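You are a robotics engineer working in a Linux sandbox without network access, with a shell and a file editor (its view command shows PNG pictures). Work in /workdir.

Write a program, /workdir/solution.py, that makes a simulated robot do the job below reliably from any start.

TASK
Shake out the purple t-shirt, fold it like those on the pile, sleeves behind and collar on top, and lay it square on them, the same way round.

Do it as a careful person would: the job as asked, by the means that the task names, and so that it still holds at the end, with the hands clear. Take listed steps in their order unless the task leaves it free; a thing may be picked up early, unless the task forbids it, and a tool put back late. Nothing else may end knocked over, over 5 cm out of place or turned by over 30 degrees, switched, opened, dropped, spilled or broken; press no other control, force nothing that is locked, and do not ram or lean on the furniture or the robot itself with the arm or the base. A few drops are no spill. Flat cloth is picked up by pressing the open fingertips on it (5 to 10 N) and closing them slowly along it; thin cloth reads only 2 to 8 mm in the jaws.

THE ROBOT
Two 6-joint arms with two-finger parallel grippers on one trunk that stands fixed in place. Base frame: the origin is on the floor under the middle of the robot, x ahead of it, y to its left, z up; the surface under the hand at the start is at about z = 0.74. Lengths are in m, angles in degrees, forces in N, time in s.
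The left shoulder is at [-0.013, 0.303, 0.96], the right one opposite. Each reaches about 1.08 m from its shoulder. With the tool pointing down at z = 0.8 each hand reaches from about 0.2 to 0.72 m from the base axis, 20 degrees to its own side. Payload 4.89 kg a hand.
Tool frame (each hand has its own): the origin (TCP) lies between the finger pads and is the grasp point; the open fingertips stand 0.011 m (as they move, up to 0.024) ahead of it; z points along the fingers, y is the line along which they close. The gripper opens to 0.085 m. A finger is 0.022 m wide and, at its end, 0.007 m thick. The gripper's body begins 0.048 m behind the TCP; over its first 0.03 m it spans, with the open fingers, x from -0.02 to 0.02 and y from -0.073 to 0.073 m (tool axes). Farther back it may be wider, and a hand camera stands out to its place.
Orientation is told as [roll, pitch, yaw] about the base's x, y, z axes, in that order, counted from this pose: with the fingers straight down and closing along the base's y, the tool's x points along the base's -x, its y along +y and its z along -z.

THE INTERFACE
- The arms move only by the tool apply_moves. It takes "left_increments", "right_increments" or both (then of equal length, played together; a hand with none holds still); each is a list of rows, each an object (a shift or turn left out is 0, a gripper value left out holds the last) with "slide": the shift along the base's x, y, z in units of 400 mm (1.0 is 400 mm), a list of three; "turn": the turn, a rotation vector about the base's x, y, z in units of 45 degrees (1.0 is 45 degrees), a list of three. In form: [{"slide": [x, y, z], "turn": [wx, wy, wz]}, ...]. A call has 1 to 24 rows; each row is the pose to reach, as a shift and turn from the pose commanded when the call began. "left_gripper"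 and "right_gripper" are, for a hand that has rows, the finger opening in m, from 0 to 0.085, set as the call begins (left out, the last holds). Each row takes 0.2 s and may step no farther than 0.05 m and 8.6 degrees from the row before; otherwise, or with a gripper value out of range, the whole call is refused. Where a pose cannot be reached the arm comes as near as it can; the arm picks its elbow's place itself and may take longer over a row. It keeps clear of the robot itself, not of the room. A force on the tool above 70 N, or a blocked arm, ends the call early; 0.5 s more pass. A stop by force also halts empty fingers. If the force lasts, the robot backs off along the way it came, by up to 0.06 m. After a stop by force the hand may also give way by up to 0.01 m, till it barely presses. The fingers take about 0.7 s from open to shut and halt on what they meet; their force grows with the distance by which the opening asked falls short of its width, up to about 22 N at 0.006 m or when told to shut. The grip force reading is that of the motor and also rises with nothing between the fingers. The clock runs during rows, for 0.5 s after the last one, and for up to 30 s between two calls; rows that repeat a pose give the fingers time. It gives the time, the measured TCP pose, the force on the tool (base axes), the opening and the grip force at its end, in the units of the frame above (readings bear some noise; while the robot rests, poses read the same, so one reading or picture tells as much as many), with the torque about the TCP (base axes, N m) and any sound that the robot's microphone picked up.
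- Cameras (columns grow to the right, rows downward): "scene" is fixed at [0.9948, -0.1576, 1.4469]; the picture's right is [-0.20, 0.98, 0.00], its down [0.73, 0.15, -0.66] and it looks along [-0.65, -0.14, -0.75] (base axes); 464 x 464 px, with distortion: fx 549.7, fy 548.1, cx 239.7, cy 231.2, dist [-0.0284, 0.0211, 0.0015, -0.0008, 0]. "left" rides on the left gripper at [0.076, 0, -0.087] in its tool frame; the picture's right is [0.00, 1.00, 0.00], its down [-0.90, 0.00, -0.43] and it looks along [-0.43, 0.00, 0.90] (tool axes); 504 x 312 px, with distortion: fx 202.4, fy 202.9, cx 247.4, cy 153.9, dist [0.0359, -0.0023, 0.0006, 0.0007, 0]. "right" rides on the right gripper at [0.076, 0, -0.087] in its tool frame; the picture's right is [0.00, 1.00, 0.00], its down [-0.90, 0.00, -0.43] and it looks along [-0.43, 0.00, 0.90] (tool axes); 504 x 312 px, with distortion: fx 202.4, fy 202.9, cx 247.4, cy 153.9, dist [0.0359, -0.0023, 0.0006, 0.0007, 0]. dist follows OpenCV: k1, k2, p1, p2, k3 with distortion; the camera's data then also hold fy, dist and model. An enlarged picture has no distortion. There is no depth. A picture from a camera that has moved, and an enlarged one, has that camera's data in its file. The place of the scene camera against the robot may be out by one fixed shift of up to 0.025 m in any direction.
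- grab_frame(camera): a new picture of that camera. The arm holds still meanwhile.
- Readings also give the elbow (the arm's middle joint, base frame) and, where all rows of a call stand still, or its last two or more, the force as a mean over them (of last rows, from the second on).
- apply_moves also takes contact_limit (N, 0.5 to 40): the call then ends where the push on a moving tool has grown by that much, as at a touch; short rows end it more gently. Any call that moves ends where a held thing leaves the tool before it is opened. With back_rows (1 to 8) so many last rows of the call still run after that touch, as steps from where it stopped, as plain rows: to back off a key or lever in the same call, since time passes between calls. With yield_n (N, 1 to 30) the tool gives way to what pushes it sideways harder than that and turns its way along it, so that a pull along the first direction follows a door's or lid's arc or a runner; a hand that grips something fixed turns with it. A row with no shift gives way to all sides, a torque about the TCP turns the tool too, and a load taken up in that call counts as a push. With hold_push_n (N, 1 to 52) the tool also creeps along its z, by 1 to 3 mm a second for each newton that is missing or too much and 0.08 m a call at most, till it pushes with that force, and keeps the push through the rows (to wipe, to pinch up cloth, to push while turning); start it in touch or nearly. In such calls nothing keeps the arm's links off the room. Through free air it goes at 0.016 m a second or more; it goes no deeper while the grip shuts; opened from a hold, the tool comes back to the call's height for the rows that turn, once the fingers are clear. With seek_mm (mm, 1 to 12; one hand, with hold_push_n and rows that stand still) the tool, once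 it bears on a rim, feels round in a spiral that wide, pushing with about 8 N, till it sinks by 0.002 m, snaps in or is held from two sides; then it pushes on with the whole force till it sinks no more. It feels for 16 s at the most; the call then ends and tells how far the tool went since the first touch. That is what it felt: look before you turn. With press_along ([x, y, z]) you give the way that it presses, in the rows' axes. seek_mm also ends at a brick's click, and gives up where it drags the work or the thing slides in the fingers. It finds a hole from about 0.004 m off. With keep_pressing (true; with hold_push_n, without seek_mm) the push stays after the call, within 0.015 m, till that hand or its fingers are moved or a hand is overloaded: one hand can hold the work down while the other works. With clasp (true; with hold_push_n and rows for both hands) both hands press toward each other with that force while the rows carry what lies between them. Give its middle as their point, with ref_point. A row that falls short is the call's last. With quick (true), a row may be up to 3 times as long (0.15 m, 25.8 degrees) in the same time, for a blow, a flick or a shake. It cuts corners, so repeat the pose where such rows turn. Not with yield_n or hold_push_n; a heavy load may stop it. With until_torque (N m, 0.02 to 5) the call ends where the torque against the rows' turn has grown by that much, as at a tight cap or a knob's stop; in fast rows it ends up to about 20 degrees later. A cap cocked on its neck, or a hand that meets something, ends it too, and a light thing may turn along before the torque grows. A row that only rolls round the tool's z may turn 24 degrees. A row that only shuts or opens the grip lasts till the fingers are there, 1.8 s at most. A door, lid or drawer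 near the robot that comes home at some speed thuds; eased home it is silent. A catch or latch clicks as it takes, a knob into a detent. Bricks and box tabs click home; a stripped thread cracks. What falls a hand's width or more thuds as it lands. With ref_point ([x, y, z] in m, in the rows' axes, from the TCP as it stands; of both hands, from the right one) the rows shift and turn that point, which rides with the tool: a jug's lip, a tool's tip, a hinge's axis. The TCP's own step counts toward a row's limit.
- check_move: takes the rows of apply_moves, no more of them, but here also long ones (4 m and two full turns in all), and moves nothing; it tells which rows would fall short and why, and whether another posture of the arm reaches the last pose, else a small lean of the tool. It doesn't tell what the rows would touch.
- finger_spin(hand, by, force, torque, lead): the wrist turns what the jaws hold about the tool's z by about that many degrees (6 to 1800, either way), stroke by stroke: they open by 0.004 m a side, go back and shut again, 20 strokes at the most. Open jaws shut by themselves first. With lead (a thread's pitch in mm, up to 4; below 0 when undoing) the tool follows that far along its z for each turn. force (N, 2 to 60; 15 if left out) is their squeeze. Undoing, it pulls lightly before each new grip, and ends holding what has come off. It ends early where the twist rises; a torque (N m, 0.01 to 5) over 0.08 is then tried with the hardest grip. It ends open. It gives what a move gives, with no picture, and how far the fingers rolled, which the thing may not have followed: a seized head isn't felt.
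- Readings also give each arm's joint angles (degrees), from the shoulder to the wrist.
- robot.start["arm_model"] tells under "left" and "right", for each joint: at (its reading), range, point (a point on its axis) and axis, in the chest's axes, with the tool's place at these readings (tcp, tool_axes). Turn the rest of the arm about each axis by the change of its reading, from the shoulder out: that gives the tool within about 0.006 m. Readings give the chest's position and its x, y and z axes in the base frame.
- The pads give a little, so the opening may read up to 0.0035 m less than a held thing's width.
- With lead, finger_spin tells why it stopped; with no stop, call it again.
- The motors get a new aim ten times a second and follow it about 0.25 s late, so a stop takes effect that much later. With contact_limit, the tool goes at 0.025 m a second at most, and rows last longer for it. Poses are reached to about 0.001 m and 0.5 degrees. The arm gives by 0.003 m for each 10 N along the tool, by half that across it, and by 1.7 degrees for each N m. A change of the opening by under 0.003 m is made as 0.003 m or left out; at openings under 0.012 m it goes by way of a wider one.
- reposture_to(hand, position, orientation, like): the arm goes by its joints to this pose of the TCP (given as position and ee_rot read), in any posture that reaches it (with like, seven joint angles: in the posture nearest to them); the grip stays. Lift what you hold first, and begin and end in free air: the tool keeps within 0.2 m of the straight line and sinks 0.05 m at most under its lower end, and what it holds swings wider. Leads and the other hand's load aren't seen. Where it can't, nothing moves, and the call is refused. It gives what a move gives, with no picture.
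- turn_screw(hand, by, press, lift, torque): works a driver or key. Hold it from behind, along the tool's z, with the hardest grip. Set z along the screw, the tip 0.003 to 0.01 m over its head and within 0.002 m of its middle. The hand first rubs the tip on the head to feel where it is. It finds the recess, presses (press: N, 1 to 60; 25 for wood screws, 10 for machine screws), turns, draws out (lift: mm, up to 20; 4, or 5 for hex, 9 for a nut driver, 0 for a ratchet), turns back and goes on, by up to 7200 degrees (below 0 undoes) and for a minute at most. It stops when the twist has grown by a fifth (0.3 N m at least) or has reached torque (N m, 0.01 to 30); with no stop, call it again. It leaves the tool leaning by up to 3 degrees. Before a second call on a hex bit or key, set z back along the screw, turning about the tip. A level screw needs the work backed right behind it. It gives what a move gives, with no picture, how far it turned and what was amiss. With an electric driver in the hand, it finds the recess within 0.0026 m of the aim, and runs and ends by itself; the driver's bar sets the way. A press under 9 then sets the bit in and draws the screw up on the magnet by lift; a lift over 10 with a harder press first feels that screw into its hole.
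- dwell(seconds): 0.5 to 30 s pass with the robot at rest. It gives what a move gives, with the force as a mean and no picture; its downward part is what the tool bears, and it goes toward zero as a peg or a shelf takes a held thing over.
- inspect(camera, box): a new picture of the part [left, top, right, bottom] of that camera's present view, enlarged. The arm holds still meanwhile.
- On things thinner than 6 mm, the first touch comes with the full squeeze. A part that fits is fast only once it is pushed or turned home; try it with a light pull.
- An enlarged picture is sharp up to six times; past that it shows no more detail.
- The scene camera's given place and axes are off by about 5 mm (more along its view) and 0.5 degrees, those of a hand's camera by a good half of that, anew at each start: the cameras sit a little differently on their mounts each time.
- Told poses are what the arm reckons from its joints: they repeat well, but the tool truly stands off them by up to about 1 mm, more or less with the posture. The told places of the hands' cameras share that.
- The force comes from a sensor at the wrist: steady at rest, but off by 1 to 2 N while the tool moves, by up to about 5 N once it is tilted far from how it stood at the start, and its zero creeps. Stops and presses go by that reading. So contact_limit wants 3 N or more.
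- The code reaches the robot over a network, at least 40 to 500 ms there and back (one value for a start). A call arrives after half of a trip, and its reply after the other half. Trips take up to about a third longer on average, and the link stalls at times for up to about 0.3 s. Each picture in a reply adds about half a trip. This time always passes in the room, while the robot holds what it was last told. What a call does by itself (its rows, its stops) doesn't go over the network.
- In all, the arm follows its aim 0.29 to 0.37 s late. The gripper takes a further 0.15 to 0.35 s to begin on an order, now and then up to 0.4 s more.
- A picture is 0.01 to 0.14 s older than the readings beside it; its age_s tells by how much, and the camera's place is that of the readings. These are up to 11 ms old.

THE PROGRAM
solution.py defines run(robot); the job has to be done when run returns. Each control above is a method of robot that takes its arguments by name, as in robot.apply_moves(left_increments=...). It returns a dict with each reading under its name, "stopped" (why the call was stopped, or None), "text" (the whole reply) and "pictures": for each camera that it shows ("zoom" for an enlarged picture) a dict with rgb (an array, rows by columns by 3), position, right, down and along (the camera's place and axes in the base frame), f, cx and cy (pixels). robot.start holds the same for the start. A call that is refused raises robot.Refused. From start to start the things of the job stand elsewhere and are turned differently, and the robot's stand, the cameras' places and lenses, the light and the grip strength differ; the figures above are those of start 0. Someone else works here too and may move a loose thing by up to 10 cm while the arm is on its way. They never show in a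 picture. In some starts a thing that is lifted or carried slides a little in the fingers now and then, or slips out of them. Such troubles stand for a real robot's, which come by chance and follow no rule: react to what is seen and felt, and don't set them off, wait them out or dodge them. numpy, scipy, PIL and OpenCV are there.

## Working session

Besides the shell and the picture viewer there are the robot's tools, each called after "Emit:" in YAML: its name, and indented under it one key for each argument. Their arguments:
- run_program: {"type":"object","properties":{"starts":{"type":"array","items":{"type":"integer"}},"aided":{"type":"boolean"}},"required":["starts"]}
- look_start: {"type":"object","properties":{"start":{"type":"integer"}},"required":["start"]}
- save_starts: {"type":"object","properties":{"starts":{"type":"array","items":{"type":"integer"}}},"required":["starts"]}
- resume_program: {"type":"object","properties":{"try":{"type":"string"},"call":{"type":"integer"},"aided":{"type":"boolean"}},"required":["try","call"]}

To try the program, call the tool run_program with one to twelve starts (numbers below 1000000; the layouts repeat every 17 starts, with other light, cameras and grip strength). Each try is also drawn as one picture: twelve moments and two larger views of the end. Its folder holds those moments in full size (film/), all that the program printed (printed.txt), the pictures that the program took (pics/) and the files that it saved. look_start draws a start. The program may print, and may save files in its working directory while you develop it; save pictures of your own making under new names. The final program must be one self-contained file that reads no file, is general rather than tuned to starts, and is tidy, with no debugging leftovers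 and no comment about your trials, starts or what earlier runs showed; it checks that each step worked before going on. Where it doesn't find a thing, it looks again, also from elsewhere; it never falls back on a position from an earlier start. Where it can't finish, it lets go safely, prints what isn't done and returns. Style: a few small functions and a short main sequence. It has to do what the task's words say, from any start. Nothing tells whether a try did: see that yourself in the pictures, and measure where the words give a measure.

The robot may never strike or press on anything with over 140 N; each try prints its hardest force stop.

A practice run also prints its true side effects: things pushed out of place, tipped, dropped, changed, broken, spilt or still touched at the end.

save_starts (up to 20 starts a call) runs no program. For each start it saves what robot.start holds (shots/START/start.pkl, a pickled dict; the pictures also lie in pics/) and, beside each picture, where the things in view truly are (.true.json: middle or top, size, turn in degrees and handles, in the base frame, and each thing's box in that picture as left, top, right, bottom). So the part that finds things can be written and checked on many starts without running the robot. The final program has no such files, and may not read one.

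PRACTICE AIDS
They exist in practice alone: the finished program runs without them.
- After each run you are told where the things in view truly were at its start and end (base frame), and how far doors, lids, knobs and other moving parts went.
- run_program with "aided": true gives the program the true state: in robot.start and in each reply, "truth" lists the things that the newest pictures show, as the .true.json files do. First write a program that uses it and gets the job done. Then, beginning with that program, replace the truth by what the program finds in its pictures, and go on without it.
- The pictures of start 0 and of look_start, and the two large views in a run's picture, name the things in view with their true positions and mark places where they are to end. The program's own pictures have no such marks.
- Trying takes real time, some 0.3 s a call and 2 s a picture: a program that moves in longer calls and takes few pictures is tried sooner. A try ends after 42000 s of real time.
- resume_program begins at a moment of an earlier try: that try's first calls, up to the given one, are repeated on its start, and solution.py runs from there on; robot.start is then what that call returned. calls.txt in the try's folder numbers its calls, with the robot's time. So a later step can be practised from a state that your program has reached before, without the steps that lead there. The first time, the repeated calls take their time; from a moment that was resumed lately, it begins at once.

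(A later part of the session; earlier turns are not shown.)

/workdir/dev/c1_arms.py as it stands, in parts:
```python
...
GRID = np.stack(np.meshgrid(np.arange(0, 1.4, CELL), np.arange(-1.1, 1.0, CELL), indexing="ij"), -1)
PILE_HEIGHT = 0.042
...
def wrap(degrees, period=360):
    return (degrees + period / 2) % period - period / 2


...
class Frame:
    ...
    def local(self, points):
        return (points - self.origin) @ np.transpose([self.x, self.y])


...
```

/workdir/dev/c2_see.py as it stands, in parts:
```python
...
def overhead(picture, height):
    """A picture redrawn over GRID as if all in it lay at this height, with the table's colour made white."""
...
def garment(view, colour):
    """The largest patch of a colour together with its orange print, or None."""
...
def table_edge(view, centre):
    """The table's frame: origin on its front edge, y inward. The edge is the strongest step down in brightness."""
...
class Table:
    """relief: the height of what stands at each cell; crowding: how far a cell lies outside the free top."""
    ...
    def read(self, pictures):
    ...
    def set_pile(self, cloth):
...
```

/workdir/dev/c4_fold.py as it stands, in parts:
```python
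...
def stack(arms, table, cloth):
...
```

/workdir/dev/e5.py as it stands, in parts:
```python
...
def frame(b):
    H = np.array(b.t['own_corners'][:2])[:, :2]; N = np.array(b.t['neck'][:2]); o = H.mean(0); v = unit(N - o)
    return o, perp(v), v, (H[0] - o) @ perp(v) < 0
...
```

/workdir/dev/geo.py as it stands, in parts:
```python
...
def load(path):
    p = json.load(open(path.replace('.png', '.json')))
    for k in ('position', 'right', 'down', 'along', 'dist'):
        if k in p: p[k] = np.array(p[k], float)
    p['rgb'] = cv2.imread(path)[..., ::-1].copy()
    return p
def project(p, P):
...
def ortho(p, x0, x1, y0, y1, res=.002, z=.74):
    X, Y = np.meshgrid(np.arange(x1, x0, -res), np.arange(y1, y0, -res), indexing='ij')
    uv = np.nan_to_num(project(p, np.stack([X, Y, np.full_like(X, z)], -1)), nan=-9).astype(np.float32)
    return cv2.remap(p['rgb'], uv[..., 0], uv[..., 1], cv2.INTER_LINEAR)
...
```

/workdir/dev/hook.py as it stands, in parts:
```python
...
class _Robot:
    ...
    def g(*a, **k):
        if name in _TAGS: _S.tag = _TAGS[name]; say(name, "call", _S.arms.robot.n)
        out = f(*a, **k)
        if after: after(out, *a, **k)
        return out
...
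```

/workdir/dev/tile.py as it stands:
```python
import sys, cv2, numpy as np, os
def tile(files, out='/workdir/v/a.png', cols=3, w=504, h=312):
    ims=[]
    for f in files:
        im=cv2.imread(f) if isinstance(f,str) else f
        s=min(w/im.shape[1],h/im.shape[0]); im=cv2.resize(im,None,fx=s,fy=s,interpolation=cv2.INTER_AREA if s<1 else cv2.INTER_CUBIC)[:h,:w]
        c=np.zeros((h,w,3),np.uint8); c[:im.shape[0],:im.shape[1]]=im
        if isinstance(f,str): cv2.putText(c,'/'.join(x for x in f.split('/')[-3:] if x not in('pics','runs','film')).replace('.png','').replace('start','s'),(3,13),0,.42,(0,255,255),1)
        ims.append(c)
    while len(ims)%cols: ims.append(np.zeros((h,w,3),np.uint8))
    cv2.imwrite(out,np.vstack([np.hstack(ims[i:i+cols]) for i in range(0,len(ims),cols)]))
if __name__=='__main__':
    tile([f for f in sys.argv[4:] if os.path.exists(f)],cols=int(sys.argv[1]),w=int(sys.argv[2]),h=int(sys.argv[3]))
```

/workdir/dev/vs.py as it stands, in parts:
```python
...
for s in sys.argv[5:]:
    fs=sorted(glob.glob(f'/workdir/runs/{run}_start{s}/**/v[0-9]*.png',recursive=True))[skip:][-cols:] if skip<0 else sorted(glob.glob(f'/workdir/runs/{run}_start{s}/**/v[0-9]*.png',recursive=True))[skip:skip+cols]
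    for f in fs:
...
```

View /workdir/v/a.png

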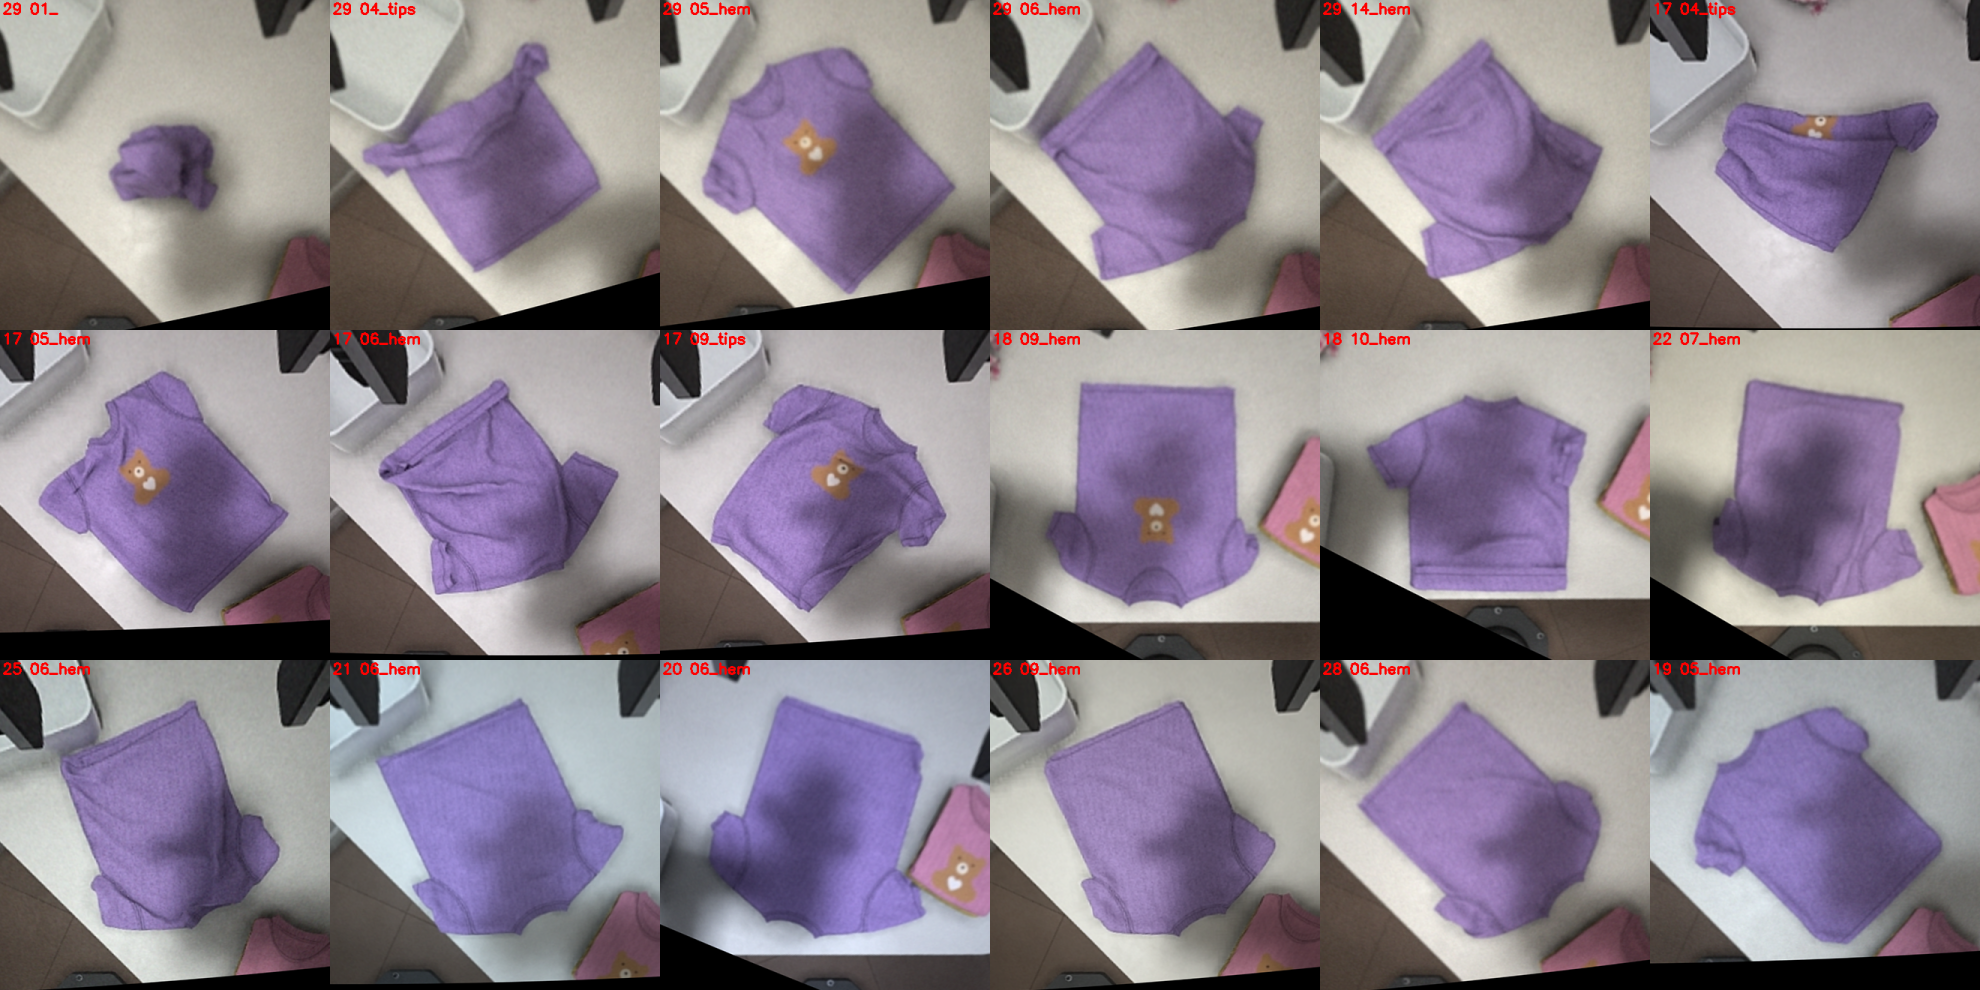

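```bash
cd /workdir; sed -n 76,86p runs/017_start18/calls.txt | cut -c1-700; ls runs/017_start29/pics | head -30; cat dev/mock2.py; cat dev/t_survey.py | head -50
```

```text
76 199.0 s apply_moves
77 202.4 s apply_moves
78 205.0 s apply_moves
79 205.3 s grab_frame
80 235.4 s apply_moves
81 236.6 s apply_moves
82 238.4 s apply_moves
83 239.6 s apply_moves
84 243.5 s apply_moves
85 247.2 s apply_moves
86 248.7 s apply_moves
000_left.json
000_left.png
000_right.json
000_right.png
000_scene.json
000_scene.png
003_right.json
003_right.png
006_right.json
006_right.png
008_right.json
008_right.png
010_right.json
010_right.png
013_right.json
013_right.png
015_right.json
015_right.png
028_right.json
028_right.png
043_right.json
043_right.png
058_right.json
058_right.png
072_right.json
072_right.png
080_right.json
080_right.png
090_right.json
090_right.png
"""kinematic mock: real survey pictures, then a scripted drawn shirt; checks planners and bugs"""
import sys, os, glob, pickle, json, time, numpy as np, cv2, importlib.util
sys.path.insert(0,'/workdir/dev'); import geo, mock1; from lay import L
from scipy.spatial.transform import Rotation as Rot
FLAT=mock1.FLAT; R0=mock1.R0
k=int(sys.argv[1]); os.makedirs(f'/tmp/mock/{k}{"u"*(len(sys.argv)>2)}',exist_ok=True); os.chdir(f'/tmp/mock/{k}{"u"*(len(sys.argv)>2)}')
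sp=importlib.util.spec_from_file_location('m','/workdir/solution.py'); m=importlib.util.module_from_spec(sp); sp.loader.exec_module(m)
d=[d for d in sorted(glob.glob('/workdir/runs/01[12]_start*')) if int(d.split('start')[1])%17==k][0]
P=[geo.load(f) for f in sorted(f for f in glob.glob(d+'/pics/*.png') if '000_' not in f)]
pk=L[k]['folded pink t-shirt']; PILE=m.Frame(pk['centre'][:2],pk['yaw']+90); RECT=np.array([(.09,-.11),(.09,.11),(-.09,.11),(-.09,-.11)])
W=dict(poly=None,frame=None,bear=None,q=[P[0],P[3],P[1],P[4]])
class Robot(mock1.Robot):
    def apply_moves(s,**a): return dict(super().apply_moves(**a),stopped=None,text='')
    def grab_frame(s,camera):
        if W['q']: return dict(pictures={camera:W['q'].pop(0)})
        p=dict(s.start['pictures'][camera]); R=Rot.from_euler('xyz',s.st[camera+'_ee_rot'],degrees=True).as_matrix()@R0
        p.update(position=s.st[camera+'_position']+R@[.076,0,-.087],right=R@[0,1,0],down=R@[-.903,0,-.43],along=R@[-.43,0,.903])
        im=np.full((312,504,3),170,np.uint8)
        def draw(f,q,z,c):
            q=np.vstack([np.linspace(a,b,8) for a,b in zip(q,np.roll(q,-1,0))])
            cv2.fillPoly(im,[np.nan_to_num(geo.project(p,np.c_[f.world(q),np.full(len(q),.74+z)])).round().astype(np.int32)],c)
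        B=RECT*.3+[0,-.06]; draw(PILE,RECT,.03,(200,110,150)); draw(PILE,B,.03,(200,130,60))
        if W['poly'] is None:
            if m._S.tag=='' and W.get('pile'): return dict(pictures={camera:P[0]})
            W['pile']=1
        else:
            draw(W['frame'],W['poly'],.008,(135,100,180))
            if W['bear'] is not None: draw(W['frame'],B+W['bear'],.008,(200,130,60))
        p['rgb']=im; return dict(pictures={camera:p})
def after(name,fn):
    f=getattr(m,name)
    def g(*a,**k):
        t=time.time(); o=f(*a,**k); fn(o,*a); (not o or time.time()-t>5) and print(f'{name}:{bool(o)}:{time.time()-t:.0f}s',end=' '); return o
    setattr(m,name,g)
def drawn(o,*a):
    if o: W.update(frame=o,poly=np.array([(0,-.03),(.04,.02),(.09,.2),(.06,.36),(0,.47),(-.07,.35),(-.05,.2),(-.03,.02)]),bear=None)
def tips(o,*a):
    if o: W.update(frame=m.Frame(o.world([0,.33]),o.angle+180),poly=np.minimum(FLAT,[1,.36]),bear=np.array([0,.25]) if len(sys.argv)>2 else None)
def hem(o,*a):
    if o: W.update(frame=m.Frame(o.world([0,-.015]),o.angle),poly=FLAT*[1,1]-np.outer(FLAT[:,0]*(abs(FLAT[:,0])>.22),[.1,0]),bear=None); print('lay',round(m.wrap(o.angle-a[1].frame.angle)),a[1].frame.local(o.origin).round(2),end=' ')
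after('draw_out',drawn); after('lay_by_tips',tips); after('lay_by_hem',hem)
_c=m.Arms.carry; _ps=m.plan_staging
def ps(*a): o=_ps(*a); W['goal']=o[1]; return o
m.plan_staging=ps
def carry(s,plan,*a,**k):
    o=_c(s,plan,*a,**k); t=m._S.tag
    if t in('side','half','staged','placed'): print(t,plan and (''.join(h[0] for h in plan.paths),round(plan.cost))+((round(list(plan.paths.values())[0][-1,5]-list(plan.paths.values())[0][0,5]),[int(m.norm(p[-1,3:5])) for p in plan.paths.values()]) if t in('staged','placed') else ()),end=' ')
    if o and t=='side':
        q=np.vstack([np.linspace(a,b,6) for a,b in zip(W['poly'],np.roll(W['poly'],-1,0))]) if len(W['poly'])<20 else W['poly']
        for p in plan.pinches.values():
            x,y=W['frame'].local(p.spot); side=np.sign(x); z=(q[:,1]<.17) if y<.16 else q[:,1]>=.17; q[z&(side*q[:,0]>.092),0]=side*.092
        W['poly']=q
    if o and t=='half': W.update(frame=m.Frame(W['frame'].world([0,.1]),W['frame'].angle+180),poly=RECT,bear=np.zeros(2))
    if o and t=='staged': W.update(frame=W['goal'])
    if o and t=='placed': W.update(frame=PILE)
    return o
m.Arms.carry=carry
r=Robot(int(d.split('start')[1]) if os.path.exists('/workdir/shots/'+d.split('start')[1]) else k,None); r.start['pictures']={c:geo.load(f'{d}/pics/000_{c}.png') for c in ('scene','left','right')}
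print(k,end=' '); m.run(r); print('clock',r.st['clock'])
import sys,glob,re,time; sys.path.insert(0,'/workdir/dev')
exec(open('/workdir/dev/c1_arms.py').read()+open('/workdir/dev/c2_see.py').read())
import geo; from lay import L; from tile import tile
ims=[]
for d in sorted(glob.glob('/workdir/runs/01[12]_start*'))[int(sys.argv[1]):int(sys.argv[2])]:
    k=int(d.split('start')[1]); T=L[k%17]; fs=sorted(f for f in glob.glob(d+'/pics/*.png') if '000_' not in f); P=[geo.load(f) for f in fs]; t0=time.time()
    views=[overhead(geo.load(f),.03) for f in glob.glob(d+'/pics/000*.png')]; near = (norm(GRID) > 0.35) & (norm(GRID) < 1.1)
    heap = max((largest(view.purple & near) for view in views), key=np.sum); c0=GRID[heap].mean(0)
    v=overhead(P[0],.01); sh=garment(v,v.purple&v.seen); c=sh.points.mean(0)
    t=Table.__new__(Table); es=[]
    for p in P[:1]:
        v=overhead(p,0); t.frame=table_edge(v,c); es.append((t.frame.angle.__round__(1),round((T['purple t-shirt']['centre'][:2]-t.frame.origin)@t.frame.y,3)))
    DBG.clear(); t.read([P[3],P[1],P[4]]); v2=overhead(P[-1],.038); pile=garment(v2,v2.pink&v2.seen); t.set_pile(pile); pk=T['folded pink t-shirt']
    print(k,'heap0',(c0-T['purple t-shirt']['centre'][:2]).round(3),es,'wall',[round(float(wall_depth(overhead(p,0),t.frame)),2) for p in (P[3],P[1])],DBG,'pile rough',(t.pile_at-pk['centre'][:2]).round(3),'err',t.pile.local(np.array(pk['centre'][:2])).round(3),round(wrap(t.pile.angle-pk['yaw']-90),1),t.pile_size.round(3),pile.whole,sh.whole,round(time.time()-t0,1))
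    o=geo.ortho(P[1],0,1.4,-1.1,1.0,.002,.74)[::-1,::-1][:700,:1050].copy()
    for m,col in ((t.relief==.09,(0,255,0)),(t.relief==.06,(255,255,0)),(t.relief>.5,(0,0,255)),(t.crowding==0,(255,0,0)),(t.relief==PILE_HEIGHT,(0,255,255))):
        cv2.drawContours(o,cv2.findContours(np.uint8(m),cv2.RETR_LIST,cv2.CHAIN_APPROX_NONE)[0],-1,col,2)
    j=int((c[1]+1.1)/.002); ims.append(o[100:650,max(j-300,0):j+330][::-1,::-1,::-1])
f=Frame(pk['centre'][:2],pk['yaw']+90); g=np.stack(np.meshgrid(np.arange(.15,-.15,-.0005),np.arange(.15,-.15,-.0005)),-1); Wd=f.world(g)
uv=geo.project(P[-1],np.dstack([Wd,np.full(g.shape[:2],.778)])).astype(np.float32); o=cv2.remap(P[-1]['rgb'],uv[...,0],uv[...,1],cv2.INTER_CUBIC)[...,::-1].copy()
cv2.rectangle(o,(300-189,300-229),(300+189,300+229),(0,255,0),1); cv2.drawContours(o,cv2.findContours(np.uint8(at(pile.mask,Wd)),cv2.RETR_LIST,cv2.CHAIN_APPROX_NONE)[0],-1,(255,0,0),1); ims.append(o)
tile(ims,cols=5,w=380,h=330)
```

```bash
cd /workdir; cat dev/geo.py; cat > dev/t_tub.py <<'E'
import sys,glob,re,time; sys.path.insert(0,'/workdir/dev')
exec(open('/workdir/dev/c1_arms.py').read()+open('/workdir/dev/c2_see.py').read())
import geo; from lay import L; from tile import tile
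ims=[]
for k in sys.argv[2:]:
    d=f'/workdir/runs/{sys.argv[1]}_start{k}'; fs=sorted(f for f in glob.glob(d+'/pics/*.png') if '000_' not in f); P=[geo.load(f) for f in fs[:6]]
    v=overhead(P[0],.01); sh=garment(v,v.purple&v.seen); c=sh.points.mean(0)
    t=Table.__new__(Table); t.frame=table_edge(sh.view,c); t.read(P[1:4]); v2=overhead(P[4],.03); t.set_pile(garment(v2,v2.pink&v2.seen))
    tub=t.relief==.09
    print(k,'frame',t.frame.origin.round(2),round(t.frame.angle),'tub',t.frame.local(GRID[tub].mean(0)).round(3) if tub.any() else None,'pile',t.frame.local(t.pile.origin).round(3),round(wrap(t.pile.angle-t.frame.angle)))
    o=geo.ortho(P[1],0,1.4,-1.1,1.0,.002,.74+.083)[::-1,::-1][:700,:1050].copy()
    for m,col in ((tub,(0,255,0)),(t.relief==.06,(255,255,0)),(t.relief>.5,(0,0,255)),(t.crowding==0,(255,0,0)),(t.relief==PILE_HEIGHT,(0,255,255))):
        cv2.drawContours(o,cv2.findContours(np.uint8(m),cv2.RETR_LIST,cv2.CHAIN_APPROX_NONE)[0],-1,col,2)
    j=int((c[1]+1.1)/.002); ims.append(o[100:650,max(j-300,0):j+330][::-1,::-1,::-1])
tile(ims,cols=4,w=450,h=400)
E
python3 dev/t_tub.py 017 17 18 19 20 21 22 23 24 25 26 28 29
```

```text
import numpy as np, cv2, json, pickle
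def load(path):
    p = json.load(open(path.replace('.png', '.json')))
    for k in ('position', 'right', 'down', 'along', 'dist'):
        if k in p: p[k] = np.array(p[k], float)
    p['rgb'] = cv2.imread(path)[..., ::-1].copy()
    return p
def project(p, P):
    d = P - p['position']
    z = d @ p['along']; z = np.where(z > 1e-3, z, np.nan)
    x = d @ p['right'] / z; y = d @ p['down'] / z
    k1, k2, p1, p2, k3 = p.get('dist', np.zeros(5))
    r2 = x * x + y * y
    g = np.where(r2 < 4, 1 + k1 * r2 + k2 * r2 ** 2 + k3 * r2 ** 3, np.nan)
    xd = x * g + 2 * p1 * x * y + p2 * (r2 + 2 * x * x); yd = y * g + p1 * (r2 + 2 * y * y) + 2 * p2 * x * y
    return np.stack([p['f'] * xd + p['cx'], p.get('fy', p['f']) * yd + p['cy']], -1)
def ortho(p, x0, x1, y0, y1, res=.002, z=.74):
    X, Y = np.meshgrid(np.arange(x1, x0, -res), np.arange(y1, y0, -res), indexing='ij')
    uv = np.nan_to_num(project(p, np.stack([X, Y, np.full_like(X, z)], -1)), nan=-9).astype(np.float32)
    return cv2.remap(p['rgb'], uv[..., 0], uv[..., 1], cv2.INTER_LINEAR)
def stretch(side, tcp, zt):
    """wrist distance from the shoulder (limit 0.817)"""
    B = np.array([.06, .42 * side, .96]); W = tcp - .242 * zt - B
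    r = np.hypot(W[..., 0], W[..., 1]); phi = np.arctan2(W[..., 1], W[..., 0]) + side * np.arcsin(np.clip(.134 / r, -1, 1))
    n = side * np.stack([np.sin(phi), -np.cos(phi), 0 * phi], -1)
    a = np.cross(n, zt) * side; a /= np.linalg.norm(a, axis=-1, keepdims=True)
    return np.linalg.norm(W - .134 * n - .1 * a, axis=-1)
17 frame [ 0.57 -0.21] -46 tub [0.37 0.21] pile [-0.404  0.232] -18
18 frame [0.45 0.16] -1 tub [0.404 0.17 ] pile [-0.387  0.24 ] -30
19 frame [ 0.53 -0.18] -46 tub [0.388 0.205] pile [-0.388  0.228] 1
20 frame [0.5  0.21] -1 tub [0.363 0.209] pile [-0.377  0.213] -29
21 frame [ 0.54 -0.23] -46 tub [0.369 0.19 ] pile [-0.379  0.24 ] 13
22 frame [0.4  0.16] 1 tub [0.413 0.202] pile [-0.408  0.17 ] 18
23 frame [ 0.54 -0.09] -46 tub [0.391 0.213] pile [-0.414  0.197] 16
24 frame [0.45 0.25] -1 tub [0.401 0.184] pile [-0.381  0.218] 17
25 frame [ 0.53 -0.17] -46 tub [0.39  0.231] pile [-0.369  0.204] 24
26 frame [ 0.53 -0.18] -46 tub [0.396 0.186] pile [-0.355  0.248] 17
28 frame [ 0.58 -0.13] -46 tub [0.356 0.214] pile [-0.402  0.219] -10
29 frame [ 0.58 -0.12] -47 tub [0.38  0.182] pile [-0.391  0.257] 25
```

View /workdir/v/a.png

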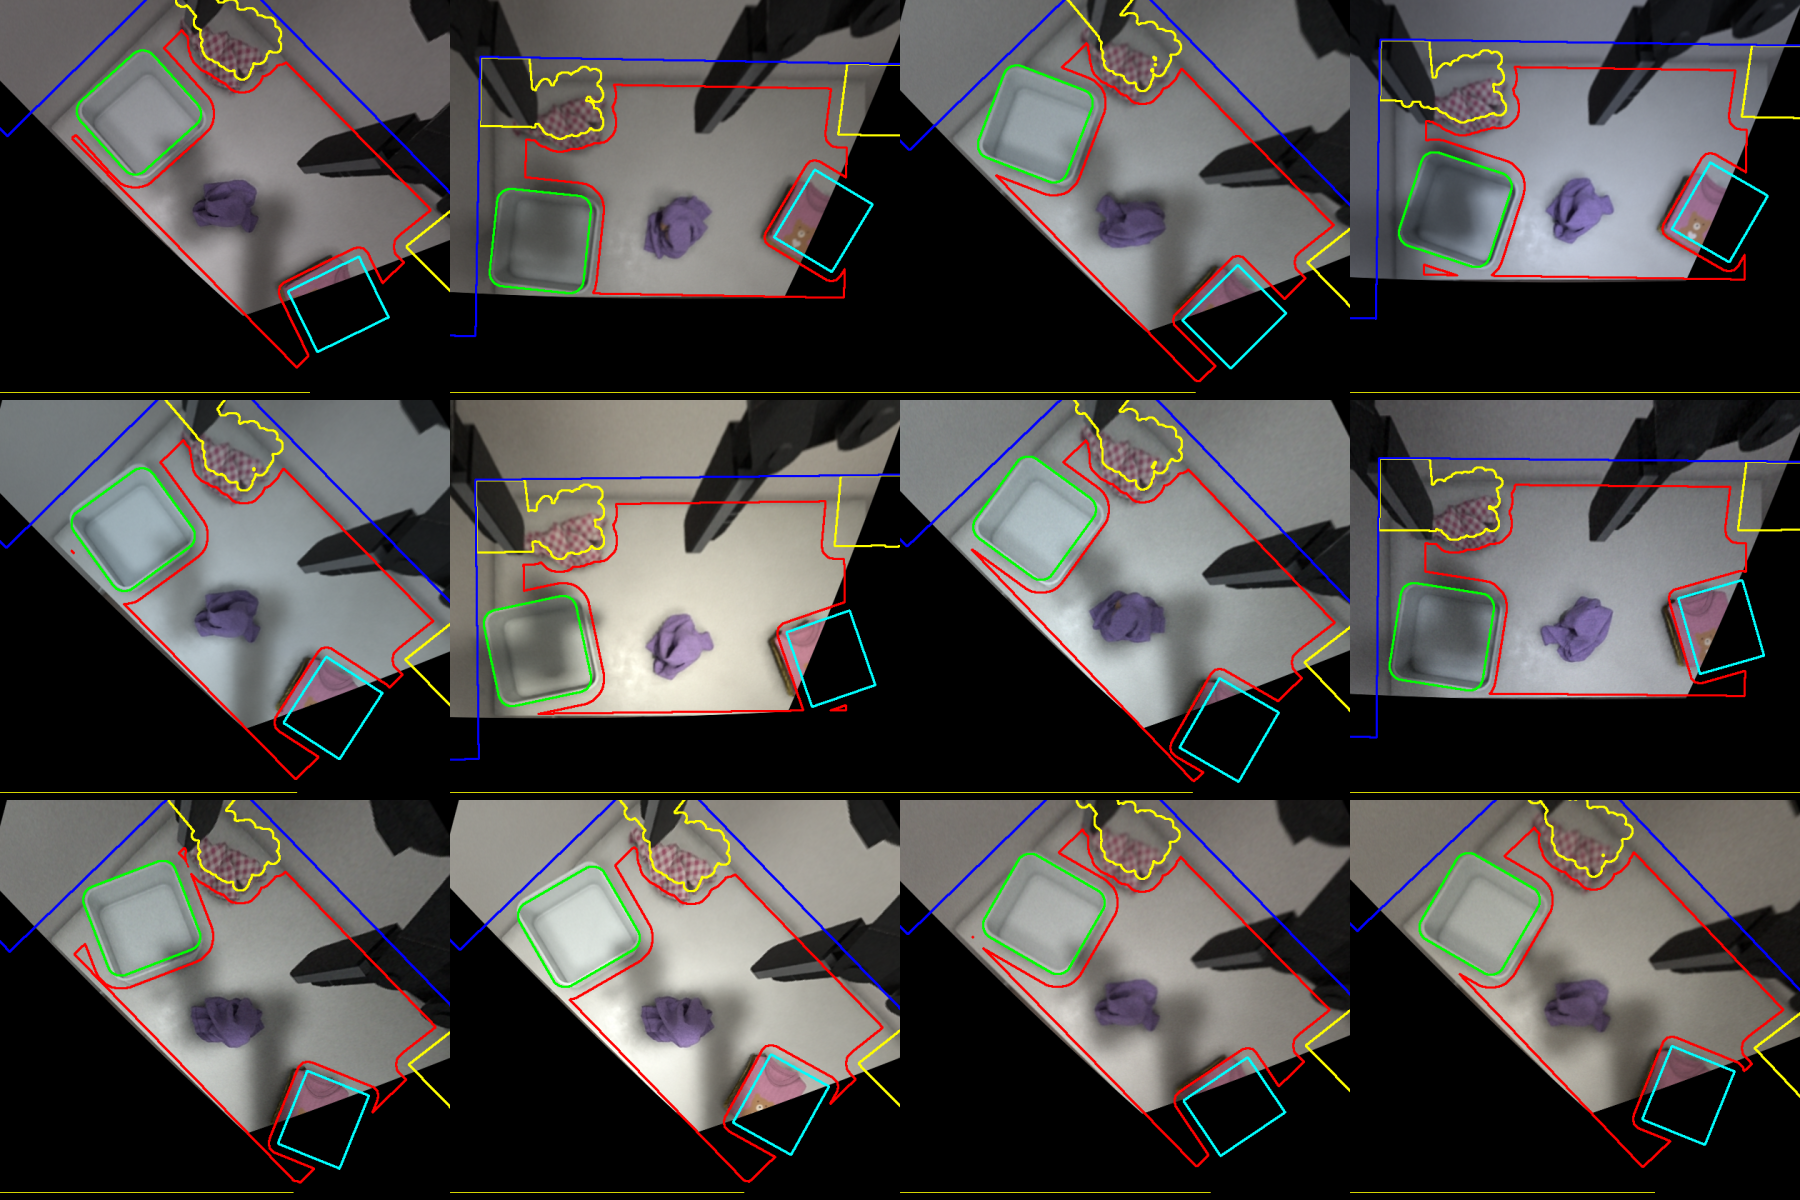

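```bash
cd /workdir; python3 - <<'E'
import sys,glob; sys.path.insert(0,'/workdir/dev')
from tile import *
rows=[]
for s in [19,20,22,23,24,26,28,21,25]:
    for f in sorted(glob.glob(f'runs/017_start{s}/v*_side.png')):
        im=cv2.imread(f); im=np.clip(im*(215/max(60,np.percentile(im,90))),0,255).astype(np.uint8)[30:-30,30:-30].copy(); cv2.putText(im,str(s)+' '+os.path.basename(f)[1:-4],(3,18),0,.65,(0,0,255),2); rows.append(im)
tile(rows,cols=7,w=285,h=285)
E
for s in 19 20 22 24 26 28 21 25; do echo == $s; sed "s/{'centre.*//" runs/017_start$s/log.txt | sed -n '/fold_sides/,/fold_in_half/p' | grep -E "flap|closing|frame|None" | sed -E 's/from \[([^,]*,[^,]*),.*leans/\1/' | cut -c1-120; done; python3 -c "
import sys; sys.path.insert(0,'dev'); from lay import L
for k in (1,3,5,7): print(L[k]['washing tub'])"
```

```text
== 19
 117.4   flap 1 hem [0.141, 0.055] 0.066
 117.4   flap 1 sleeve [0.201, 0.325] 0.126
 117.4       right closing -45 0.489, -0.42 [0, 8, 13, 22, 30, 35, 43]
 117.4       left closing -45 0.636, -0.186 [0, 0, 6, 12, 18, 24, 30]
 140.4   frame [0.558, -0.602] 52.9
 140.4   flap -1 hem [0.141, 0.028] 0.066
 140.4   flap -1 sleeve [0.186, 0.303] 0.112
 140.4   plan [[0.688, -0.665], [0.889, -0.472]] None cpu 0.4
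 140.4   flap -1 sleeve [0.186, 0.303] 0.112
 140.4       right closing 143 0.889, -0.472 [0, 6, 12, 24, 30, 36, 42]
 155.9   frame [0.558, -0.601] 53.4
 155.9   flap -1 hem [0.132, 0.03] 0.053
 155.9       right closing 143 0.682, -0.655 [0, 6, 13, 25, 31, 36, 42]
 171.4   frame [0.535, -0.591] 48.9
== 20
 195.3   flap 1 hem [0.128, 0.03] 0.066
 195.3   flap 1 sleeve [0.228, 0.328] 0.153
 195.3       left closing 72 0.896, -0.069 [18, 13, 17, 22, 27, 32, 40]
 195.3       right closing 72 0.582, -0.074 [0, 6, 12, 18, 12, 6, 6]
 221.6   frame [0.981, 0.073] 167.9
 221.6   flap -1 hem [0.139, 0.015] 0.067
 221.6   flap -1 sleeve [0.192, 0.295] 0.119
 221.6       left closing -102 0.996, 0.213 [18, 13, 22, 25, 30, 30, 30]
 221.6       right closing -82 0.733, 0.323 [42, 30, 35, 38, 42, 47, 48]
 246.7   frame [0.983, 0.05] 168.1
== 22
 245.4   flap 1 hem [0.137, 0.015] 0.064
 245.4   flap 1 sleeve [0.218, 0.317] 0.143
 245.4       left closing 82 0.826, -0.082 [6, 6, 12, 24, 30, 36, 36]
 245.4       right closing 82 0.516, -0.119 [0, 6, 12, 18, 18, 19, 19]
 268.1   frame [0.865, 0.055] 172.4
 268.1   flap -1 hem [0.145, 0.018] 0.068
 268.1   flap -1 sleeve [0.169, 0.31] 0.093
 268.1       left closing -98 0.867, 0.202 [0, 6, 12, 24, 30, 36, 36]
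 268.1       right closing -98 0.58, 0.264 [12, 8, 12, 24, 30, 36, 42]
 288.8   frame [0.859, 0.03] 172.4
== 24
 171.7   flap 1 hem [0.137, 0.014] 0.065
 171.7   flap 1 sleeve [0.183, 0.283] 0.108
 171.7       right closing -90 0.476, 0.308 [0, 6, 12, 24, 30, 36, 42]
 171.7       left closing -90 0.744, 0.355 [0, 6, 12, 24, 30, 36, 42]
 192.6   frame [0.459, 0.158] 2.6
 192.6   flap -1 hem [0.136, 0.011] 0.067
 192.6   flap -1 sleeve [0.184, 0.295] 0.109
 192.6       right closing 93 0.475, 0.023 [0, 6, 12, 24, 30, 36, 42]
 192.6       left closing 93 0.762, -0.012 [6, 6, 12, 24, 30, 36, 42]
 212.6   frame [0.458, 0.171] 0.7
== 26
 234.2   flap 1 hem [0.136, 0.021] 0.062
 234.2   flap 1 sleeve [0.183, 0.334] 0.107
 234.2   plan [[0.936, -0.404], [0.672, -0.578]] None cpu 0.5
 234.2   flap 1 sleeve [0.183, 0.334] 0.107
 234.2       right closing 115 0.672, -0.578 [0, 6, 12, 24, 30, 36, 42]
 249.8   frame [0.897, -0.272] 204.8
 249.8   flap 1 hem [0.109, 0.023] 0.029
 249.8       right closing 115 0.922, -0.38 [0, 6, 13, 19, 25, 31, 31]
 265.5   frame [0.897, -0.246] 209.4
 265.5   flap -1 hem [0.134, 0.022] 0.065
 265.5   flap -1 sleeve [0.168, 0.297] 0.093
 265.5       right closing -61 0.811, -0.14 [0, 6, 12, 25, 30, 36, 42]
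 265.5       left closing -61 0.555, -0.245 [24, 13, 8, 19, 13, 17, 22]
 296.4   frame [0.906, -0.26] 207.1
== 28
 143.5   flap 1 hem [0.125, 0.021] 0.056
 143.5   flap 1 sleeve [0.166, 0.307] 0.092
 143.5   plan [[0.953, -0.298], [0.781, -0.53]] None cpu 0.5
 143.5   flap 1 sleeve [0.166, 0.307] 0.092
 143.5       right closing 135 0.781, -0.53 [0, 6, 12, 24, 30, 36, 42]
 158.8   frame [0.879, -0.197] 224.8
 158.8   flap 1 hem [0.128, 0.034] 0.048
 158.8       right closing 135 0.945, -0.312 [0, 6, 13, 19, 25, 31, 36]
 173.9   frame [0.871, -0.176] 228.9
 173.9   flap -1 hem [0.14, 0.017] 0.064
 173.9   flap -1 sleeve [0.176, 0.276] 0.101
 173.9       left closing -41 0.755, -0.097 [0, 0, 6, 6, 6, 12, 12]
 173.9       right closing -41 0.557, -0.268 [0, 6, 12, 24, 30, 36, 42]
 193.1   frame [0.875, -0.178] 228.3
== 21
 144.6   flap -1 hem [0.143, 0.003] 0.068
 144.6   flap -1 sleeve [0.181, 0.294] 0.107
 144.6       right closing -65 0.822, -0.182 [30, 19, 17, 25, 31, 36, 42]
 144.6       left closing -65 0.542, -0.27 [30, 17, 13, 6, 12, 19, 25]
 165.3   frame [0.892, -0.321] 203.2
 165.3   flap 1 hem [0.139, 0.022] 0.067
 165.3   flap 1 sleeve [0.206, 0.322] 0.131
 165.3   plan [[0.926, -0.458], [0.677, -0.638]] None cpu 0.3
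 165.3   flap 1 hem [0.139, 0.022] 0.067
 165.3       right closing 113 0.926, -0.458 [0, 6, 12, 18, 24, 30, 31]
 180.4   frame [0.886, -0.296] 207.9
 180.4   flap 1 sleeve [0.199, 0.298] 0.124
 180.4       right closing 118 0.716, -0.611 [0, 6, 12, 24, 30, 36, 42]
 195.8   frame [0.884, -0.294] 207.4
 195.8   flap 1 hem [0.094, 0.103] 0.023
 195.8       right closing 117 0.836, -0.425 [0, 6, 13, 19, 19, 19, 8]
 210.9   frame [0.904, -0.236] 219.8
== 25
 145.8   flap 1 hem [0.14, 0.018] 0.062
 145.8   flap 1 sleeve [0.158, 0.312] 0.084
 145.8   plan [[0.936, -0.408], [0.68, -0.553]] None cpu 0.6
 145.8   flap 1 hem [0.14, 0.018] 0.062
 145.8       right closing 116 0.936, -0.408 [0, 6, 12, 24, 30, 36, 42]
 162.4   frame [0.886, -0.258] 209.1
 162.4   flap 1 sleeve [0.164, 0.314] 0.089
 162.4       right closing 119 0.692, -0.553 [0, 6, 12, 24, 30, 36, 42]
 178.1   frame [0.886, -0.257] 209.0
 178.1   flap -1 hem [0.123, 0.006] 0.062
 178.1   flap -1 sleeve [0.184, 0.304] 0.109
 178.1       right closing -61 0.821, -0.152 [0, 6, 18, 24, 31, 36, 42]
 178.1       left closing -61 0.531, -0.244 [12, 8, 8, 13, 8, 13, 19]
 200.5   frame [0.899, -0.283] 204.1
{'name': 'washing tub', 'centre': [0.624, 0.552, 0.782], 'size': [0.27, 0.26, 0.085], 'yaw': -97.0, 'tilt': 0, 'foot_top_z': [0.74, 0.825], 'box': [259, -10, 491, 186]}
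{'name': 'washing tub', 'centre': [0.711, 0.566, 0.782], 'size': [0.27, 0.26, 0.085], 'yaw': -110.0, 'tilt': 0, 'foot_top_z': [0.74, 0.825], 'box': [205, 89, 388, 245]}
{'name': 'washing tub', 'centre': [0.602, 0.562, 0.782], 'size': [0.27, 0.26, 0.085], 'yaw': -78.0, 'tilt': 0, 'foot_top_z': [0.74, 0.825], 'box': [212, -7, 398, 173]}
{'name': 'washing tub', 'centre': [0.638, 0.634, 0.782], 'size': [0.27, 0.26, 0.085], 'yaw': -99.0, 'tilt': 0, 'foot_top_z': [0.74, 0.825], 'box': [275, 68, 512, 245]}
```

View /workdir/v/a.png

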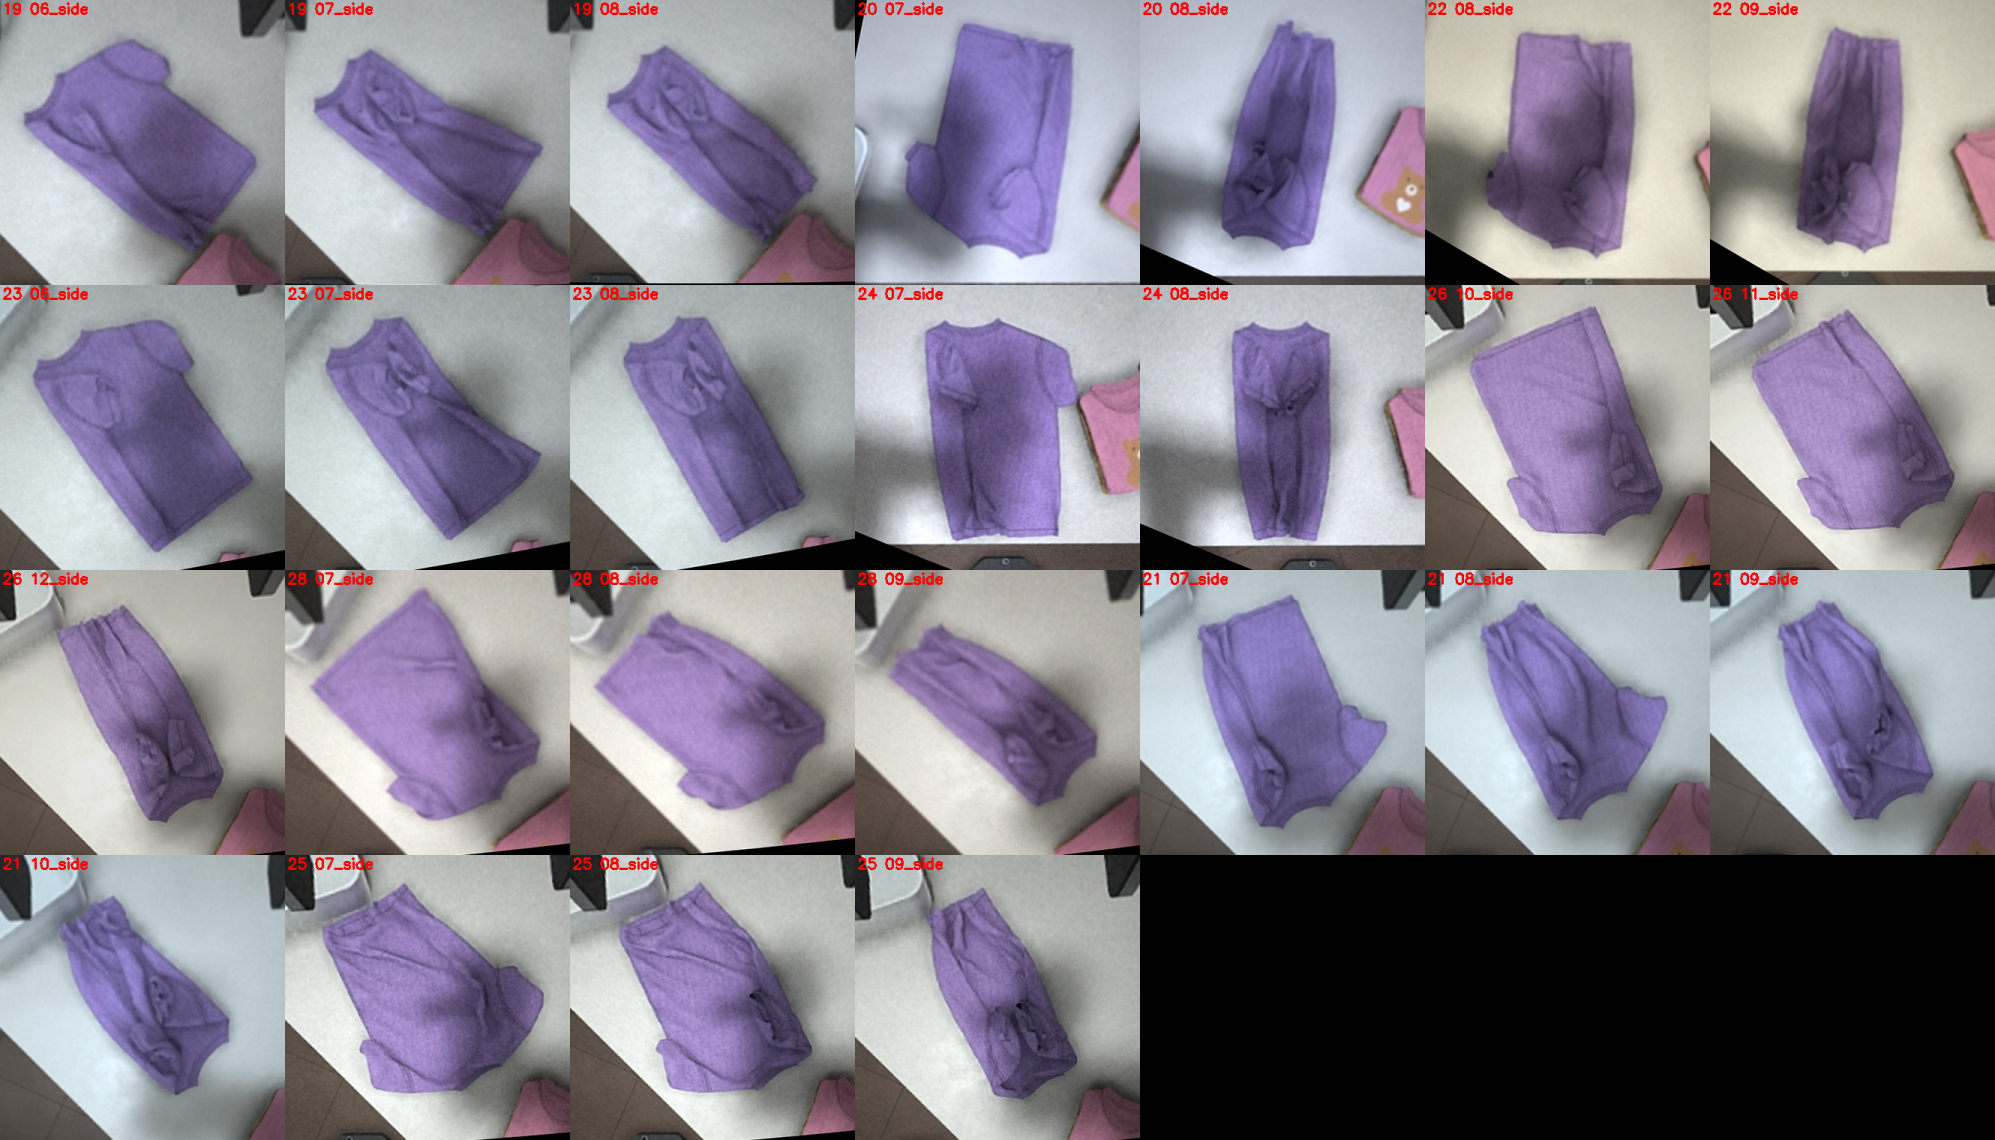

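```bash
cd /workdir; cat > dev/seq.py <<'E'
"""fixed-frame views of the folding steps: seq.py RUN W starts..."""
import sys,glob,re; sys.path.insert(0,'/workdir/dev')
import geo; from tile import *
run=sys.argv[1]; W=int(sys.argv[2]); ims=[]; cols=int(sys.argv[3])
for s in sys.argv[4:]:
    d=f'/workdir/runs/{run}_start{s}'; log=open(d+'/log.txt').read().split('\n')
    i=[k for k,l in enumerate(log) if 'fold_sides' in l][0]
    m=[re.search(r'flat \(\[(.*), (.*)\], (.*?)\)',l) for l in log[:i] if 'flat ([' in l][-1]; o=np.array([float(m[1]),float(m[2])]); a=np.radians(float(m[3]))
    y=np.array([np.cos(a),np.sin(a)]); x=np.array([-y[1],y[0]])
    ks=[int(re.search(r'see purple (\d+)',l)[1]) for l in log[:i] if 'see purple' in l][-1]
    calls=[int(re.search(r'call (\d+)',l)[1]) for l in log if 'see purple' in l][ks-1:]
    frames=[k+1 for k,l in enumerate(open(d+'/calls.txt')) if 'grab_frame' in l]; fs=sorted(f for f in glob.glob(d+'/pics/*.png') if '000_' not in f)
    n=0
    for c in calls[:cols]:
        p=geo.load(fs[frames.index(c)]); g=np.stack(np.meshgrid(np.arange(.23,-.23,-.001),np.arange(.48,-.05,-.001)),-1)
        P=o+g[...,:1]*x+g[...,1:]*y; uv=np.nan_to_num(geo.project(p,np.dstack([P,np.full(g.shape[:2],.748)]))).astype(np.float32)
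        im=cv2.remap(p['rgb'],uv[...,0],uv[...,1],cv2.INTER_CUBIC)[...,::-1].copy(); im=np.clip(im*(225/max(60,np.percentile(im,90))),0,255).astype(np.uint8)
        for q in (-92,92):
            for yy in range(0,530,20): cv2.line(im,(230+q,yy),(230+q,yy+4),(0,255,0),1)
        cv2.line(im,(0,480),(460,480),(0,255,0),1); cv2.putText(im,f'{s} c{c}',(3,18),0,.65,(0,0,255),2); ims.append(im); n+=1
    ims+=[np.zeros_like(im)]*(cols-n)
tile(ims,cols=cols*max(1,2000//(W*cols)),w=W,h=int(W*53/46))
E
python3 dev/seq.py 017 330 3 20 22 24 23 19 26
```

```text
(no output)
```

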